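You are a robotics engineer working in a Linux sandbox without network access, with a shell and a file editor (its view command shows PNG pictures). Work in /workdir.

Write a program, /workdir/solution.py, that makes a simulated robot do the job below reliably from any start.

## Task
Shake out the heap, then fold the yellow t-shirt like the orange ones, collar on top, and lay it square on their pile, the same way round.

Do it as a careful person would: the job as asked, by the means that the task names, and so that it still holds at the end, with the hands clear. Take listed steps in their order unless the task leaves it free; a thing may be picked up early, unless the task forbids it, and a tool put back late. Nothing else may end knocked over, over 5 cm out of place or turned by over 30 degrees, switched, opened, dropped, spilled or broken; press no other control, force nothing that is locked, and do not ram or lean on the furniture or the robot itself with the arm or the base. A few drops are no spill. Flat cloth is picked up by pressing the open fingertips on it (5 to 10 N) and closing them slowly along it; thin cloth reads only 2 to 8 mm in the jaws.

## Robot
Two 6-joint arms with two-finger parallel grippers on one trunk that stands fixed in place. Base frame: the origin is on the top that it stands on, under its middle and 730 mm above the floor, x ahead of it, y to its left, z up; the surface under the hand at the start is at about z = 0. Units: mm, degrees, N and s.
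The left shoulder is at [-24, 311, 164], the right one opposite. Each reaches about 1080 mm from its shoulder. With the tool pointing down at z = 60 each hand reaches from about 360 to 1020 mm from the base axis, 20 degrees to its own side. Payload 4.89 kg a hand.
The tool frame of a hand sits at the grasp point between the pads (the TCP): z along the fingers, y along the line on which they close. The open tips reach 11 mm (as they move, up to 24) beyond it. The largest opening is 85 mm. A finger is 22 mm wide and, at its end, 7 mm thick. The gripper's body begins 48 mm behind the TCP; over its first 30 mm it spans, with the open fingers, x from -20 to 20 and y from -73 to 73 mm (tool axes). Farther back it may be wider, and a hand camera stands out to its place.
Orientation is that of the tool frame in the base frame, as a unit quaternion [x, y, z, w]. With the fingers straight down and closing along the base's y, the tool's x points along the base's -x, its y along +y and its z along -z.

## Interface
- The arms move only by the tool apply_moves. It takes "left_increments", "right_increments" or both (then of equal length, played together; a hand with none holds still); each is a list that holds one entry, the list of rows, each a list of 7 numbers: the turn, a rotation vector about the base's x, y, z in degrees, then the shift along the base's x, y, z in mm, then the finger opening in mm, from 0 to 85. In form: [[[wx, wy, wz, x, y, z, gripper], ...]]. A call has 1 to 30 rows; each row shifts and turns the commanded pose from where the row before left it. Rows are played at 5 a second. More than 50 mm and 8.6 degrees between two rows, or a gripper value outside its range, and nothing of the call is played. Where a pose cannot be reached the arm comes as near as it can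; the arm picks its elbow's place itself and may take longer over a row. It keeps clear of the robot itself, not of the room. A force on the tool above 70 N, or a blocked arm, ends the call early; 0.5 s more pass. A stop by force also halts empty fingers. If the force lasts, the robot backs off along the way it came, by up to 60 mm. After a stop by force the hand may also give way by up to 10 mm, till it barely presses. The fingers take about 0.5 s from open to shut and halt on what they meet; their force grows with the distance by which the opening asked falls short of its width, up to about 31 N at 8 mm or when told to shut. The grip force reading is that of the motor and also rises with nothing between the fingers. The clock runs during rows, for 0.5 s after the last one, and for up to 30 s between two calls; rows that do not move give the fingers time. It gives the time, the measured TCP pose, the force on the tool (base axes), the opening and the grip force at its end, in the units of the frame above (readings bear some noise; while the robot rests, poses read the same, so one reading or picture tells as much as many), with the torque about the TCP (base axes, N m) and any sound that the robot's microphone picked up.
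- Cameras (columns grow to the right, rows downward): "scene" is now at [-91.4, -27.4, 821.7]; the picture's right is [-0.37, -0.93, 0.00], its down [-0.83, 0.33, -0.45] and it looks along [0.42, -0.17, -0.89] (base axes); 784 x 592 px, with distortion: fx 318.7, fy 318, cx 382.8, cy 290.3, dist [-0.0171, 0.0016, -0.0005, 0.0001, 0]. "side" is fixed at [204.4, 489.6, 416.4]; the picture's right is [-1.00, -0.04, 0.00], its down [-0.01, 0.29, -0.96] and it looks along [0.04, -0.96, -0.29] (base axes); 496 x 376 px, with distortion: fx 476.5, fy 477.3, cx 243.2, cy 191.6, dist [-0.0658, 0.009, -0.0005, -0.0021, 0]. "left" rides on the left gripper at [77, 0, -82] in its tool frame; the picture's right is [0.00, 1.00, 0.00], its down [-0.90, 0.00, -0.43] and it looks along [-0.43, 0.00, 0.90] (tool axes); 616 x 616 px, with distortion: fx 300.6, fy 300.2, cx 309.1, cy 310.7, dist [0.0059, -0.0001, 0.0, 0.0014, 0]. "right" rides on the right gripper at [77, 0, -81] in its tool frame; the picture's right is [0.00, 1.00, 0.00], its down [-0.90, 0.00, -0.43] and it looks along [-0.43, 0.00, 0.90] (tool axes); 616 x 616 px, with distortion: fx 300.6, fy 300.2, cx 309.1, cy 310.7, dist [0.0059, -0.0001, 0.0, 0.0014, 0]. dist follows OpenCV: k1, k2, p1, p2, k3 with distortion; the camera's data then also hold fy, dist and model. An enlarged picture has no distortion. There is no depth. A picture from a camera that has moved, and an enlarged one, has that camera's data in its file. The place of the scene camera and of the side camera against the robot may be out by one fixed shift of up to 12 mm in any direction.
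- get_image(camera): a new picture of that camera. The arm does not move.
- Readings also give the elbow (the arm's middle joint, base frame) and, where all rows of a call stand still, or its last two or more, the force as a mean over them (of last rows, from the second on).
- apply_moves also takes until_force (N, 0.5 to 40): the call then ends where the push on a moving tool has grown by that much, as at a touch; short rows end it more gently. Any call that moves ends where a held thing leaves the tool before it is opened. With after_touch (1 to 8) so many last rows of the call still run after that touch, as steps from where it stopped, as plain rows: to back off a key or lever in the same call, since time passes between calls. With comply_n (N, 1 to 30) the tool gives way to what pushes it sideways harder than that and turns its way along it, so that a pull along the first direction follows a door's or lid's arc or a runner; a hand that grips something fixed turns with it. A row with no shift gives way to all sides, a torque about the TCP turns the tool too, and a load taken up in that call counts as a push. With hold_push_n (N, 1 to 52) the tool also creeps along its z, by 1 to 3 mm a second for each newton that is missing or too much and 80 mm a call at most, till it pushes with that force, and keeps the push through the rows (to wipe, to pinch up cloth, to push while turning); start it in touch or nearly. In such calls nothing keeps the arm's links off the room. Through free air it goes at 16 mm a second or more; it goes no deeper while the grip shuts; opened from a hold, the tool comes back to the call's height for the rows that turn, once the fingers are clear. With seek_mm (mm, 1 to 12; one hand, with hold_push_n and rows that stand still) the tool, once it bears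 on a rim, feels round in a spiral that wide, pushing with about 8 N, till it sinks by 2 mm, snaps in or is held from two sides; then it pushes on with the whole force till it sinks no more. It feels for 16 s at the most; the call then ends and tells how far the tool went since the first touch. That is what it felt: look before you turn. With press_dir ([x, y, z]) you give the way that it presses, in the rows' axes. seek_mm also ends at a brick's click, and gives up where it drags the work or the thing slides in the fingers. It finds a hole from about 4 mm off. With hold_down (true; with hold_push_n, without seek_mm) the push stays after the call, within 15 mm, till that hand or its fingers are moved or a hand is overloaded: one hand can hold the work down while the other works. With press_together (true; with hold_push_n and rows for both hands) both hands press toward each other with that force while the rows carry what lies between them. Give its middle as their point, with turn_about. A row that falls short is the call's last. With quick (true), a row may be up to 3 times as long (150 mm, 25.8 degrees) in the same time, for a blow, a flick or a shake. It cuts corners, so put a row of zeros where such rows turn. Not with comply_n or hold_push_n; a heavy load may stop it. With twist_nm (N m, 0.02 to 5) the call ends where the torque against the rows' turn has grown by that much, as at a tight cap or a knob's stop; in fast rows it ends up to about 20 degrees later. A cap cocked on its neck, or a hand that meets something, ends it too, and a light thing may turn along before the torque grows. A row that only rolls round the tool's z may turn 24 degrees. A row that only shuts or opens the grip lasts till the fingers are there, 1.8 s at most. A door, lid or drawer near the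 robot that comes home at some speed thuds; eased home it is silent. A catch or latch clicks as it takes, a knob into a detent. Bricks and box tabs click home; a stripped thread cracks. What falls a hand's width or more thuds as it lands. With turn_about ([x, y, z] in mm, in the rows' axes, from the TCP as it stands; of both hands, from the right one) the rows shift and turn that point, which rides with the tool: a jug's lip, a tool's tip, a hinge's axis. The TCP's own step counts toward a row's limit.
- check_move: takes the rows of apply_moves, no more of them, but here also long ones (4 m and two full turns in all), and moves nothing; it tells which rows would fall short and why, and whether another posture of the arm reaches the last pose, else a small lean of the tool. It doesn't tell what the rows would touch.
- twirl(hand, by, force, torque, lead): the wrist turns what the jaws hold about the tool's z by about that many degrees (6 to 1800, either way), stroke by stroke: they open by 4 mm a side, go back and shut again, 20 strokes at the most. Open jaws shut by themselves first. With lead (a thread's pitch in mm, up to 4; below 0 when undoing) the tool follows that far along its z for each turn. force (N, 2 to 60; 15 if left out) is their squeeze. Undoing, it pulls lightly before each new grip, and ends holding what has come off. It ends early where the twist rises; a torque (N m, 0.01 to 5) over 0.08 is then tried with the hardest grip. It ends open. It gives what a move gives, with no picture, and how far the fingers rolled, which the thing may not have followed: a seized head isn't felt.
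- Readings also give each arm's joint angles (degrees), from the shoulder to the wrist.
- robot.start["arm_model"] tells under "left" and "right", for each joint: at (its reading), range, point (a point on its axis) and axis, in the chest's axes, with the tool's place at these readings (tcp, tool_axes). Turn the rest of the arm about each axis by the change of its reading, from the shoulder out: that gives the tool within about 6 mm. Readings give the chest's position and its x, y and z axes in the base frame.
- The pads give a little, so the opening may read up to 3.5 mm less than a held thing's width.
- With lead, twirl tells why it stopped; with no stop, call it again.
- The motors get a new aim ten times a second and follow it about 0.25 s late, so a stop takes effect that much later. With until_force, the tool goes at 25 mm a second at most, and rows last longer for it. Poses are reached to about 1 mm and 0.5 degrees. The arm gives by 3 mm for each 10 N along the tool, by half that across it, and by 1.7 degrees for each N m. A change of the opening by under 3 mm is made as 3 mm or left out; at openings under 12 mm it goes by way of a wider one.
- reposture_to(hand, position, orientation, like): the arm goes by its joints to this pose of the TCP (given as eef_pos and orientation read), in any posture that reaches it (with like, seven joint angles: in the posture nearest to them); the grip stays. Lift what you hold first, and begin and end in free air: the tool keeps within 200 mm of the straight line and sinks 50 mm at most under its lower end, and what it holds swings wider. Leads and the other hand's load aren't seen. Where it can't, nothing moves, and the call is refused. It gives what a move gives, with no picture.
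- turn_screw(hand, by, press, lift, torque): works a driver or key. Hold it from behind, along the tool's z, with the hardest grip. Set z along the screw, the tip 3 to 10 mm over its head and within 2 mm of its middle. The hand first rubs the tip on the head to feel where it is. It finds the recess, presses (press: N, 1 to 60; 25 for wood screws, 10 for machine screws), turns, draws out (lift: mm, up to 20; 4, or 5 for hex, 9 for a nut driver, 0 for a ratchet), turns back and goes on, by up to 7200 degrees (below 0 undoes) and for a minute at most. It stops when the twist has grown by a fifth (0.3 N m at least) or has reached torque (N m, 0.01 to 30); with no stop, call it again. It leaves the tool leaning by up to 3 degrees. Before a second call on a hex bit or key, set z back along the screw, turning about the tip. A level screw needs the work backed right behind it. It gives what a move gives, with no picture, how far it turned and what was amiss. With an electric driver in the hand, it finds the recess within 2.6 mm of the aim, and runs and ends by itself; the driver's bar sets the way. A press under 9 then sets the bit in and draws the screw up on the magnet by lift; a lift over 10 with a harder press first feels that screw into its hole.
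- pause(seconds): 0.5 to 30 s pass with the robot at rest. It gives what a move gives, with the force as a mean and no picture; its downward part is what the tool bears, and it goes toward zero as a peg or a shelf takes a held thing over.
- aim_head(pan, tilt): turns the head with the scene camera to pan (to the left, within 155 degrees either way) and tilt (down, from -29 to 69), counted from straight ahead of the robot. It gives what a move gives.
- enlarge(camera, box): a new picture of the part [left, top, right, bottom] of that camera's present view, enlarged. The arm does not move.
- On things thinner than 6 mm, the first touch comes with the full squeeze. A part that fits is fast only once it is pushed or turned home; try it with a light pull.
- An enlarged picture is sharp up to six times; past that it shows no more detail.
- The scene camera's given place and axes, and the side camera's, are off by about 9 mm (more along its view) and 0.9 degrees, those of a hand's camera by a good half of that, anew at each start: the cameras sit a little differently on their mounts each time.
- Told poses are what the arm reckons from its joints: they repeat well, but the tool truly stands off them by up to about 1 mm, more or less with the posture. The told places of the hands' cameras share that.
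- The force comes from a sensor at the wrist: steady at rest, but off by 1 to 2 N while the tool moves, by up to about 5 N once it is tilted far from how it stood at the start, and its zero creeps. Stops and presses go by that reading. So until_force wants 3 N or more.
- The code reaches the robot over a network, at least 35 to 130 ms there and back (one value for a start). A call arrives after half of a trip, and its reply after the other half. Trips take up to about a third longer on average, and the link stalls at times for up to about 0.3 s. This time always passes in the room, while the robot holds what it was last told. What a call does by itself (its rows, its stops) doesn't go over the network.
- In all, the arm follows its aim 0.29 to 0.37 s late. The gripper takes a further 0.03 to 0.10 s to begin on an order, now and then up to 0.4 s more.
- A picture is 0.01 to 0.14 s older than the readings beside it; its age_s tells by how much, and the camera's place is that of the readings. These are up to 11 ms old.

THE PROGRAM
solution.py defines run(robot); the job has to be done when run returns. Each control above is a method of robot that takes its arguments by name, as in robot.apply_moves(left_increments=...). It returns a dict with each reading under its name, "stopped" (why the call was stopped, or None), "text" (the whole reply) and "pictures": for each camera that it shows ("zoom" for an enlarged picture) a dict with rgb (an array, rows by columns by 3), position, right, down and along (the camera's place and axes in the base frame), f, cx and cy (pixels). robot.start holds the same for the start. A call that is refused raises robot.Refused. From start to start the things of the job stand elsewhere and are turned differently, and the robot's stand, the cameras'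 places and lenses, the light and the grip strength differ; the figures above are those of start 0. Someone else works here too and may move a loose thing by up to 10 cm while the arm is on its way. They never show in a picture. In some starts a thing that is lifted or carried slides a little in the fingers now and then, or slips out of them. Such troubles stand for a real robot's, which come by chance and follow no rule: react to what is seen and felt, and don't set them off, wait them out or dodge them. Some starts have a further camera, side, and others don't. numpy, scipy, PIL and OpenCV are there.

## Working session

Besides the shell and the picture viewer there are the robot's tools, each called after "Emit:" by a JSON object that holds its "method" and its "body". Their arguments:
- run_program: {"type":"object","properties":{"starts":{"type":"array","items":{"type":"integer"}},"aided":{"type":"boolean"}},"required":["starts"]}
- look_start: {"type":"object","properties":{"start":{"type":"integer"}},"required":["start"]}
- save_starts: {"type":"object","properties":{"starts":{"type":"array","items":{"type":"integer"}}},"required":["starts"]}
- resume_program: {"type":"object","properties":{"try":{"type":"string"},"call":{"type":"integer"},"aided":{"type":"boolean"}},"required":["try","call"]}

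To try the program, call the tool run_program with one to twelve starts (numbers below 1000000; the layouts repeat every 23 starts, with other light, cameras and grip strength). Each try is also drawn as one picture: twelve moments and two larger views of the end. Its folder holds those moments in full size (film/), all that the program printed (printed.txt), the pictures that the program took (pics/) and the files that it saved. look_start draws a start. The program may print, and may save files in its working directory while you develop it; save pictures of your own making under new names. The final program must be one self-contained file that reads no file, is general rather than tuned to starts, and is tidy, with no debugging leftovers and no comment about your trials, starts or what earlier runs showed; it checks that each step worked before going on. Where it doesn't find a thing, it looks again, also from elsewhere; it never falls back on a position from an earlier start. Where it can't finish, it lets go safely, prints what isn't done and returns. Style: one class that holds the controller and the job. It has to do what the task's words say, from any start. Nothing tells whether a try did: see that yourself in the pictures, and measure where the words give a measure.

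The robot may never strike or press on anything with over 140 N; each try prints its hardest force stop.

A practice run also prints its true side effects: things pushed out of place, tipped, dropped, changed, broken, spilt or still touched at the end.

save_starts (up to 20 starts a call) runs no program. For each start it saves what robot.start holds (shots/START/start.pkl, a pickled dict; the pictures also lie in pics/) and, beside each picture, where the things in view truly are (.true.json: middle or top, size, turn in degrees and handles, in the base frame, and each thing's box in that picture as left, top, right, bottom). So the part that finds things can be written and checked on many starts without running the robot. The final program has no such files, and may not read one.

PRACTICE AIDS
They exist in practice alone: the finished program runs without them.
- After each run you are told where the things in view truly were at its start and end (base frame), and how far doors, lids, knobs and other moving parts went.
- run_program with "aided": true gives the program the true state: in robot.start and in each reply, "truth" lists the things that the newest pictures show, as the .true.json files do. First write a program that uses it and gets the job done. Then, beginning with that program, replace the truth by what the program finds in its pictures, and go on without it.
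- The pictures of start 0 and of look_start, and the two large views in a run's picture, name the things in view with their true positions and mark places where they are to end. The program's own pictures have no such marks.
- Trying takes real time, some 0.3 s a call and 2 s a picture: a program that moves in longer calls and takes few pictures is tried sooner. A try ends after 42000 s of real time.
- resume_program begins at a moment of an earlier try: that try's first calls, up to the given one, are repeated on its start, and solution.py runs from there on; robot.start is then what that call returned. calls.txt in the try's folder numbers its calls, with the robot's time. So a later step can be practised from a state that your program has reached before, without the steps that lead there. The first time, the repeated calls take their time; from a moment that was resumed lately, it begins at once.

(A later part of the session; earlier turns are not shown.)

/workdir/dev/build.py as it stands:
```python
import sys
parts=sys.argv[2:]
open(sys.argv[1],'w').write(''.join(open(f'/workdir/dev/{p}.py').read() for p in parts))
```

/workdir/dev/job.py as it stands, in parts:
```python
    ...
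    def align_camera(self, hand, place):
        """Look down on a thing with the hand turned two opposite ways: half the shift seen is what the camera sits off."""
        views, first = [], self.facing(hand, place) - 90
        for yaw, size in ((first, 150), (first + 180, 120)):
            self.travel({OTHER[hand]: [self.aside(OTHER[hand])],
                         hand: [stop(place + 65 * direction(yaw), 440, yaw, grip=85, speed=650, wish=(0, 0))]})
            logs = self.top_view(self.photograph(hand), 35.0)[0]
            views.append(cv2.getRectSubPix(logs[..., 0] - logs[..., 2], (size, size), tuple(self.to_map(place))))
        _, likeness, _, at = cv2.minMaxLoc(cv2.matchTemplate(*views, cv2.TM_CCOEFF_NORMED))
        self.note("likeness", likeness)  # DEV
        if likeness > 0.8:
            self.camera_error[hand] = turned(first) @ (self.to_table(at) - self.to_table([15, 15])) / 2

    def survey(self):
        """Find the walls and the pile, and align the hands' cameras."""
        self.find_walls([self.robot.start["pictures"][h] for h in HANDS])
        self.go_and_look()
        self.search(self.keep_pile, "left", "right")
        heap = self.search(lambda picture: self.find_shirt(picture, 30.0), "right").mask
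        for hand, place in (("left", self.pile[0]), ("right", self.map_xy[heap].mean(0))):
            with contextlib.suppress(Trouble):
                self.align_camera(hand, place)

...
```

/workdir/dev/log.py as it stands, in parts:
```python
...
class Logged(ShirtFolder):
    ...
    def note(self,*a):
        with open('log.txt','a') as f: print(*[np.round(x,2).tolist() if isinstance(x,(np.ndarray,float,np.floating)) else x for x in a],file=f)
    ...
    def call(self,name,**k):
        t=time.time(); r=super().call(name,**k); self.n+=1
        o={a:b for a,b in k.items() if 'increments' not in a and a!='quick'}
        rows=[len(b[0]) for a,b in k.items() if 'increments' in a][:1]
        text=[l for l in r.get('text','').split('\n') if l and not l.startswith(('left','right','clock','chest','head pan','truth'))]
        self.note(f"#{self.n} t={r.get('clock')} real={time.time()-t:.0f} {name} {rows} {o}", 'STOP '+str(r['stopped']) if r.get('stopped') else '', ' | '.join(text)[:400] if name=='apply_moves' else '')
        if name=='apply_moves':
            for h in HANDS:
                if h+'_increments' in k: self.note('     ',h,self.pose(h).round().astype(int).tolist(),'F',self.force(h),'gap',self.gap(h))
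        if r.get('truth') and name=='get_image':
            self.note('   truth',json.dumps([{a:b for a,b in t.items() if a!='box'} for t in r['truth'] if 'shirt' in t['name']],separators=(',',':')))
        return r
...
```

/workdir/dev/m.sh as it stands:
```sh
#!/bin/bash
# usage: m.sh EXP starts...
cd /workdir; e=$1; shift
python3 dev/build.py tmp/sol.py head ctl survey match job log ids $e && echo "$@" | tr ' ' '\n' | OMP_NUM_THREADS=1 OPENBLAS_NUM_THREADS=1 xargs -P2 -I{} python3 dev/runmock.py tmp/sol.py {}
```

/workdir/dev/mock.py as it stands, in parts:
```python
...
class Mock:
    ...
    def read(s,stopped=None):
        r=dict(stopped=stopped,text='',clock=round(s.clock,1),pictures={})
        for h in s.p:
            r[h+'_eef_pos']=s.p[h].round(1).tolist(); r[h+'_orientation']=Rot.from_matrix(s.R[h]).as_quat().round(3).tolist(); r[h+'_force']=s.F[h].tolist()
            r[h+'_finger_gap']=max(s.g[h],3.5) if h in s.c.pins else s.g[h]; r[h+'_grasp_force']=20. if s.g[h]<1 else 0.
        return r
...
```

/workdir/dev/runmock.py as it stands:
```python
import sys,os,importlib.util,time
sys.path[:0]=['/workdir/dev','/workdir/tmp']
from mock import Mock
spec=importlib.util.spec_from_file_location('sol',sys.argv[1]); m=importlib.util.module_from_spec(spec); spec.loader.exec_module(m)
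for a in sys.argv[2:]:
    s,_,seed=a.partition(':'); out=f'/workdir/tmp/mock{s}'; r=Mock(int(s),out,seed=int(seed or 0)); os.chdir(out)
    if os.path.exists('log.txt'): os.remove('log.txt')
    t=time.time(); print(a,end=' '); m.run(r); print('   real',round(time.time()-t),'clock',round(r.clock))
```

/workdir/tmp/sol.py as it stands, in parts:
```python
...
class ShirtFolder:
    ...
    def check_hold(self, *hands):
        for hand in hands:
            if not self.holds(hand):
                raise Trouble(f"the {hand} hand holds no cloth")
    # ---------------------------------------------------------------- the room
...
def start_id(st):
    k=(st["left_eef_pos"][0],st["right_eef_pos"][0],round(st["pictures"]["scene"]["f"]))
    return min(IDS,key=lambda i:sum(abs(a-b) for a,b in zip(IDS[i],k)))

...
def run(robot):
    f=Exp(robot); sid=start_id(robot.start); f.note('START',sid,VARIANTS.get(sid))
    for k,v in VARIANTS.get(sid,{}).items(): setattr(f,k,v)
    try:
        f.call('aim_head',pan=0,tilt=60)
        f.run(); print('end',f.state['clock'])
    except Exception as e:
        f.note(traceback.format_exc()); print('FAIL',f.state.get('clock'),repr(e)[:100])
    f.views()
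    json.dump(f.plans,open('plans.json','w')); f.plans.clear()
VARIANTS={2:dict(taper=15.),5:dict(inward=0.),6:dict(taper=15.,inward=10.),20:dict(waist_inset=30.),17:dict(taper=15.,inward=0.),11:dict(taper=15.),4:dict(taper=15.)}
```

View /workdir/tmp/m1.png

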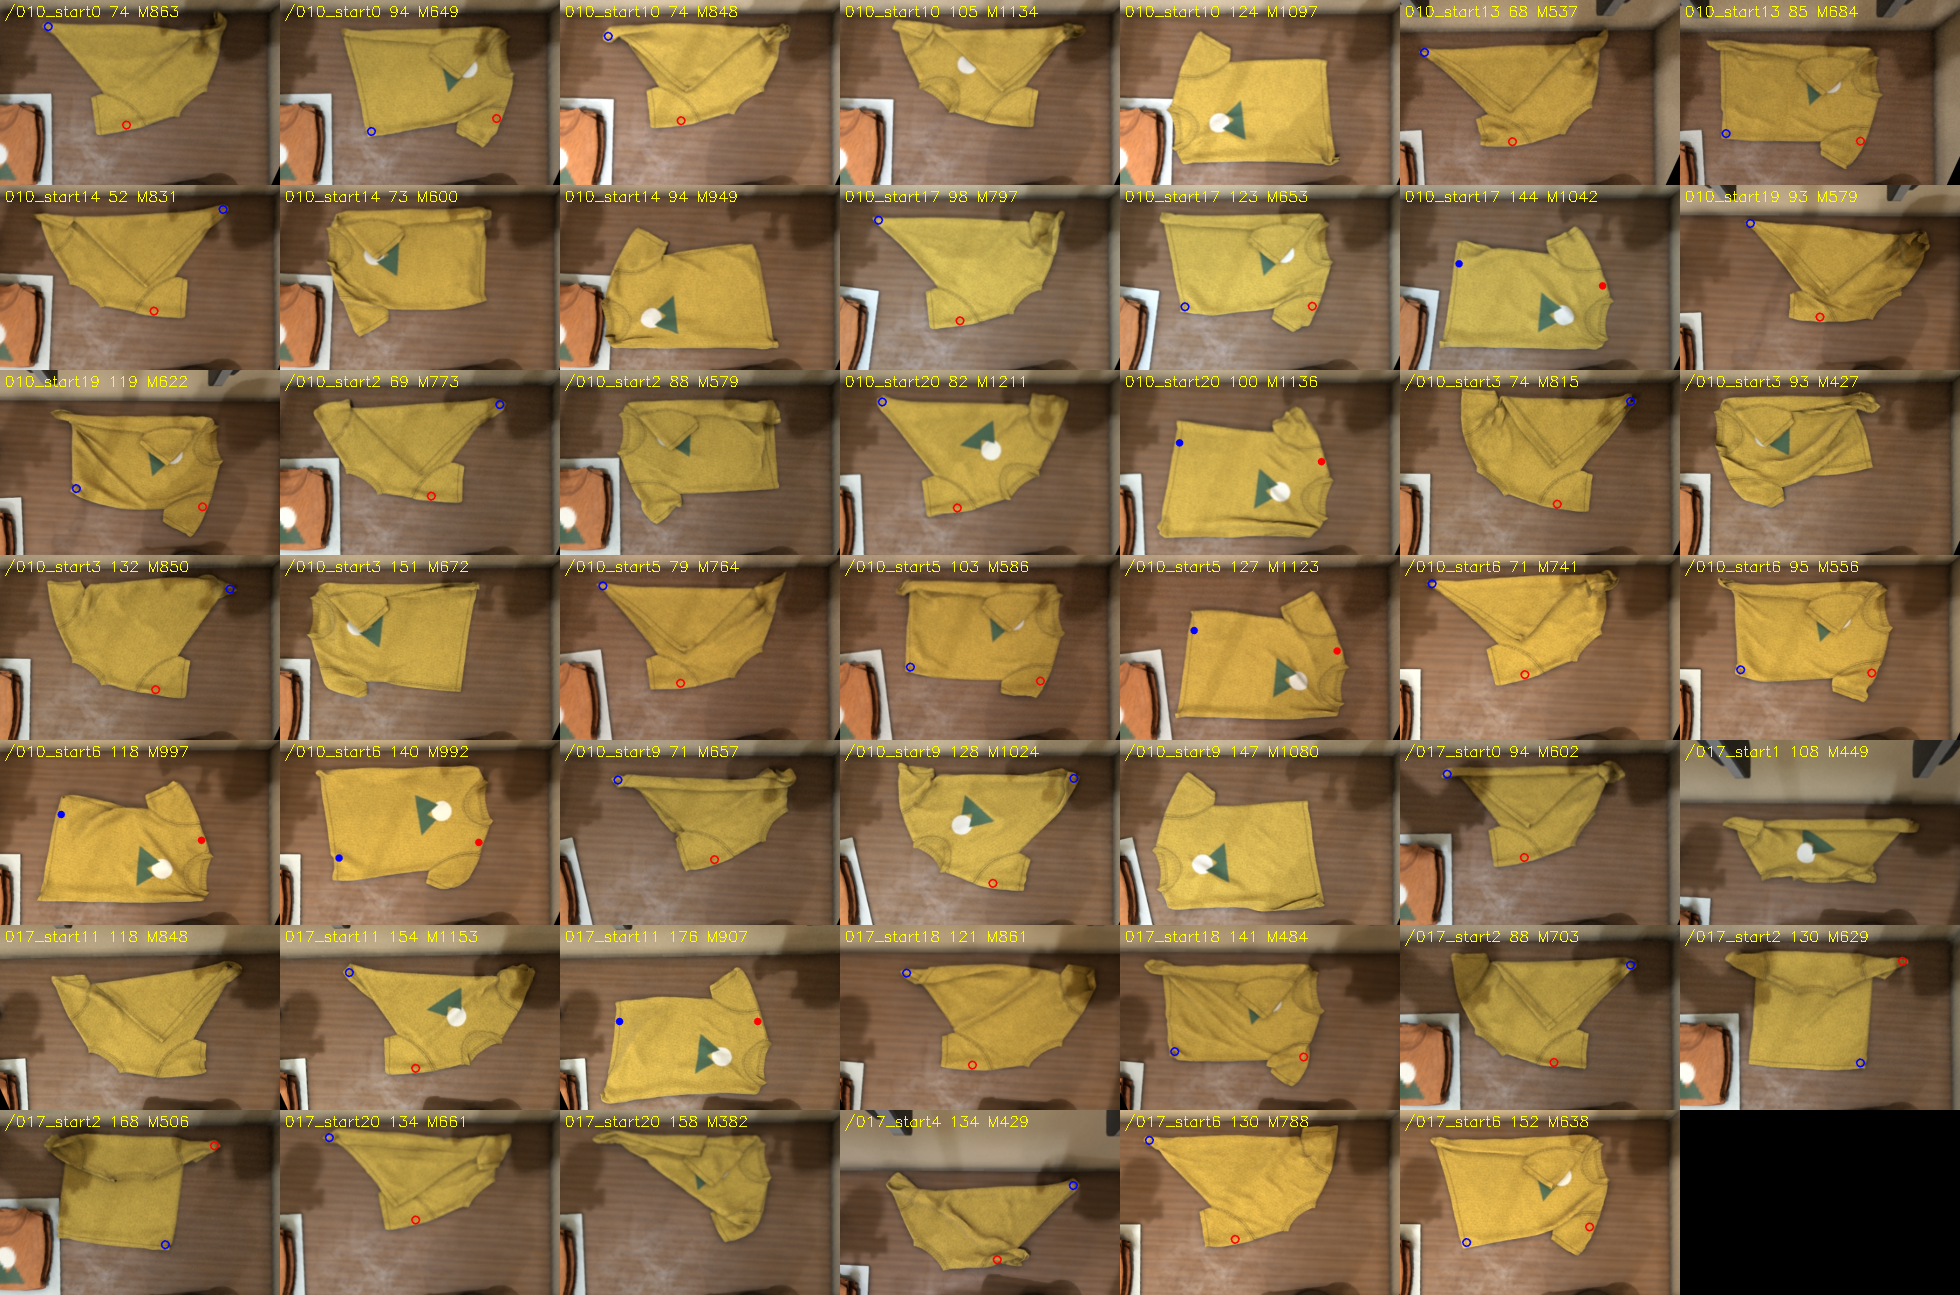

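```bash
cd /workdir; cat > dev/e10.py <<'E'

class Enough(Exception): pass
class Exp(Logged):
    misses=0
    def pic(self,c): return self.call('get_image',camera=c)['pictures'][c]
    def views(self):
        self.pic('scene')
        if 'side' in self.robot.start['pictures']: self.pic('side')
    def shake_out(self,*a):
        if self.state['clock']>125: raise Enough()
        super().shake_out(*a)
    def pinch(self,*a,**k):
        try: super().pinch(*a,**k)
        except Trouble as t:
            if 'holds no' in str(t):
                self.misses+=1
                if self.misses>=2: self.slow_pinch=True; self.note('SLOW')
            raise
    def lay_by_side(self,*a):
        if self.state['clock']>170: raise Enough()
        super().lay_by_side(*a)
    def hang(self,*a):
        r=super().hang(*a); self.pic('scene'); return r
    def carry(self,path,tilts=None):
        super().carry(path,tilts)
        if tilts: self.views()
    def set_down(self):
        self.views(); super().set_down()
def run(robot):
    f=Exp(robot); sid=start_id(robot.start); f.note('START',sid,VARIANTS.get(sid))
    for k,v in VARIANTS.get(sid,{}).items(): setattr(f,k,v)
    try:
        f.call('aim_head',pan=-15,tilt=55)
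        f.run(); print('end',f.state['clock'])
    except Exception as e:
        f.note(traceback.format_exc()); print('FAIL',f.state.get('clock'),repr(e)[:100])
    json.dump(f.plans,open('plans.json','w')); f.plans.clear()
VARIANTS={k:dict(upper_hold=False) for k in (0,5,17,11,19,4)}
E
sed -i 's/^        self.note("likeness".*$//' dev/job.py; python3 - <<'E'
s=open('/workdir/dev/job.py').read().replace('cv2.TM_CCOEFF_NORMED))\n\n','cv2.TM_CCOEFF_NORMED))\n'); open('/workdir/dev/job.py','w').write(s)
E
time bash dev/m.sh e10 0 1 2 13 22 4; for s in 0 1 2 13 22 4; do echo "-- $s"; grep -E "TROU|tight|==|trailing|Error|box|packet" tmp/mock$s/log.txt | cut -c1-130; done
```

```text
1 FAIL 132.6 Enough()
   real 14 clock 133
0 FAIL 202.2 Enough()
   real 22 clock 202
2 FAIL 127.2 Enough()
   real 14 clock 127
13 FAIL 176.6 Enough()
   real 19 clock 177
22 FAIL 188.7 Enough()
   real 21 clock 189
4 FAIL 172.3 Enough()
   real 19 clock 172
-- 0
== shake_out 12.0
trailing [428.0, -92.0] [-0.87, 0.49] 443.28
trailing [432.0, -142.0] [-0.85, 0.53] 393.52
trailing [566.0, -118.0] [0.81, 0.59] 413.2
trailing [584.0, -26.0] [0.16, 0.99] 506.86
== lay_by_ends 70.8
== lay_by_side 87.2
== fold_sides 102.6
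box [420.64, -281.92] -91.0 [468.42, 174.83] [[6.52, 23.82], [6.62, 15.8]] [57.71, 31.17]
== shake_out 112.6
trailing [648.0, -88.0] [0.53, 0.85] 460.48
trailing [592.0, -112.0] [0.64, 0.77] 423.37
trailing [398.0, -150.0] [-0.83, 0.56] 393.92
trailing [490.0, -176.0] [0.21, 0.98] 352.24
trailing [648.0, -128.0] [0.98, 0.18] 422.44
== lay_by_ends 186.2
-- 1
== shake_out 12.4
TROUBLE the right hand holds no cloth
== set_down 18.3
== shake_out 21.6
      tight right -3 wally 13 row 2 of 7 [94, -242, 250, -14, 14, -22, 55]
trailing [422.0, -116.0] [0.43, 0.9] 467.4
trailing [338.0, -96.0] [-0.62, 0.79] 484.34
trailing [290.0, -104.0] [-0.87, 0.5] 481.19
== lay_by_ends 66.8
== shake_out 77.1
trailing [314.0, -86.0] [0.08, 1.0] 496.09
trailing [340.0, -100.0] [0.4, 0.92] 480.15
trailing [412.0, -108.0] [0.51, 0.86] 474.24
== lay_by_ends 122.1
-- 2
== shake_out 12.4
trailing [366.0, -120.0] [-0.8, 0.59] 437.88
trailing [590.0, -424.0] [1.0, 0.09] 140.87
trailing [360.0, -230.0] [-0.9, 0.43] 337.75
trailing [560.0, -122.0] [0.72, 0.69] 417.26
trailing [542.0, -38.0] [-0.45, 0.89] 498.92
== lay_by_ends 85.8
== lay_by_side 101.4
== fold_sides 117.2
box [415.28, -301.6] -93.5 [462.3, 173.5] [[11.54, 18.81], [6.2, 8.42]] [59.11, 41.25]
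-- 13
== shake_out 12.4
trailing [456.0, -32.0] [0.5, 0.87] 454.09
trailing [510.0, -90.0] [0.54, 0.84] 399.54
trailing [524.0, -106.0] [0.75, 0.66] 385.95
trailing [522.0, -44.0] [0.38, 0.93] 446.82
trailing [524.0, -80.0] [0.7, 0.71] 411.59
TROUBLE the shirt stays tangled
== set_down 84.0
== shake_out 86.1
trailing [522.0, -90.0] [0.56, 0.83] 401.42
trailing [478.0, -518.0] [0.22, -0.97] 38.32
trailing [458.0, 6.0] [0.27, 0.96] 492.1
== lay_by_ends 132.1
== lay_by_side 147.5
== fold_sides 166.8
box [372.49, -199.11] -93.5 [467.98, 174.68] [[10.71, 17.28], [11.04, 17.97]] [64.28, 34.6]
-- 22
== shake_out 12.2
trailing [556.0, -10.0] [-0.14, 0.99] 484.3
trailing [486.0, 20.0] [0.12, 0.99] 512.48
== lay_by_ends 43.2
== lay_by_side 60.0
== lay_by_side 76.4
== fold_sides 94.0
== shake_out 103.8
trailing [406.0, -66.0] [-0.93, 0.37] 438.21
trailing [582.0, -106.0] [0.87, 0.49] 392.88
trailing [642.0, -178.0] [0.73, 0.68] 341.08
trailing [610.0, -118.0] [0.91, 0.41] 387.53
trailing [500.0, -46.0] [-0.06, 1.0] 446.08
== lay_by_ends 177.4
-- 4
== shake_out 12.6
trailing [426.0, -140.0] [0.63, 0.77] 459.4
trailing [364.0, -140.0] [-0.12, 0.99] 455.61
trailing [428.0, -118.0] [0.75, 0.66] 481.53
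== lay_by_ends 57.8
== shake_out 67.9
trailing [502.0, -106.0] [0.47, 0.88] 507.88
== lay_by_ends 85.0
== shake_out 95.5
trailing [236.0, -142.0] [-0.38, 0.93] 472.05
trailing [426.0, -110.0] [0.41, 0.91] 489.12
trailing [370.0, -96.0] [-0.59, 0.81] 499.51
== lay_by_ends 140.3
== lay_by_side 156.3
real	1m0.716s
user	1m45.647s
sys	0m3.620s
```

```bash
cd /workdir && ls dev tmp | head -100 && wc -l dev/*.py
```

```text
dev:
build.py
ctl.py
ctl_014.py
ctl_017.py
e1.py
e10.py
e2.py
e3.py
e4.py
e5.py
e6.py
e7.py
e8.py
e9.py
head.py
ids.py
job.py
job_010.py
job_014.py
job_017.py
job_old.py
layouts.json
lib0.py
log.py
m.sh
match.py
match_014.py
mock.py
runmock.py
survey.py

tmp:
a.txt
b.txt
chk.npz
chk.py
chk2.py
chk3.py
chk4.py
common.py
ends.py
fin.py
fin2.py
geo.py
hold2.py
holds.py
late.py
late2.py
lib.py
loc1.py
looks.py
looks2.py
looks3.py
looks4.py
m1.png
m2.png
mock0
mock1
mock13
mock2
mock22
mock4
mock5
mock7
mock9
mont.py
mv.py
o1.py
pile1.py
pile2.py
pile3.py
plan1.py
plan2.py
plan3.py
plan4.py
plans_late.json
side.py
sol.py
sol_new.py
st1.py
stages.py
t1.py
t2.py
tr1.py
v1.py
     3 dev/build.py
   398 dev/ctl.py
   395 dev/ctl_014.py
   393 dev/ctl_017.py
    14 dev/e1.py
    38 dev/e10.py
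    27 dev/e2.py
    99 dev/e3.py
    42 dev/e4.py
    16 dev/e5.py
    26 dev/e6.py
    25 dev/e7.py
    31 dev/e8.py
    10 dev/e9.py
    95 dev/head.py
     4 dev/ids.py
   456 dev/job.py
   324 dev/job_010.py
   331 dev/job_014.py
   418 dev/job_017.py
   372 dev/job_old.py
    47 dev/lib0.py
    45 dev/log.py
   105 dev/match.py
    93 dev/match_014.py
   167 dev/mock.py
     8 dev/runmock.py
    67 dev/survey.py
  4049 total
```

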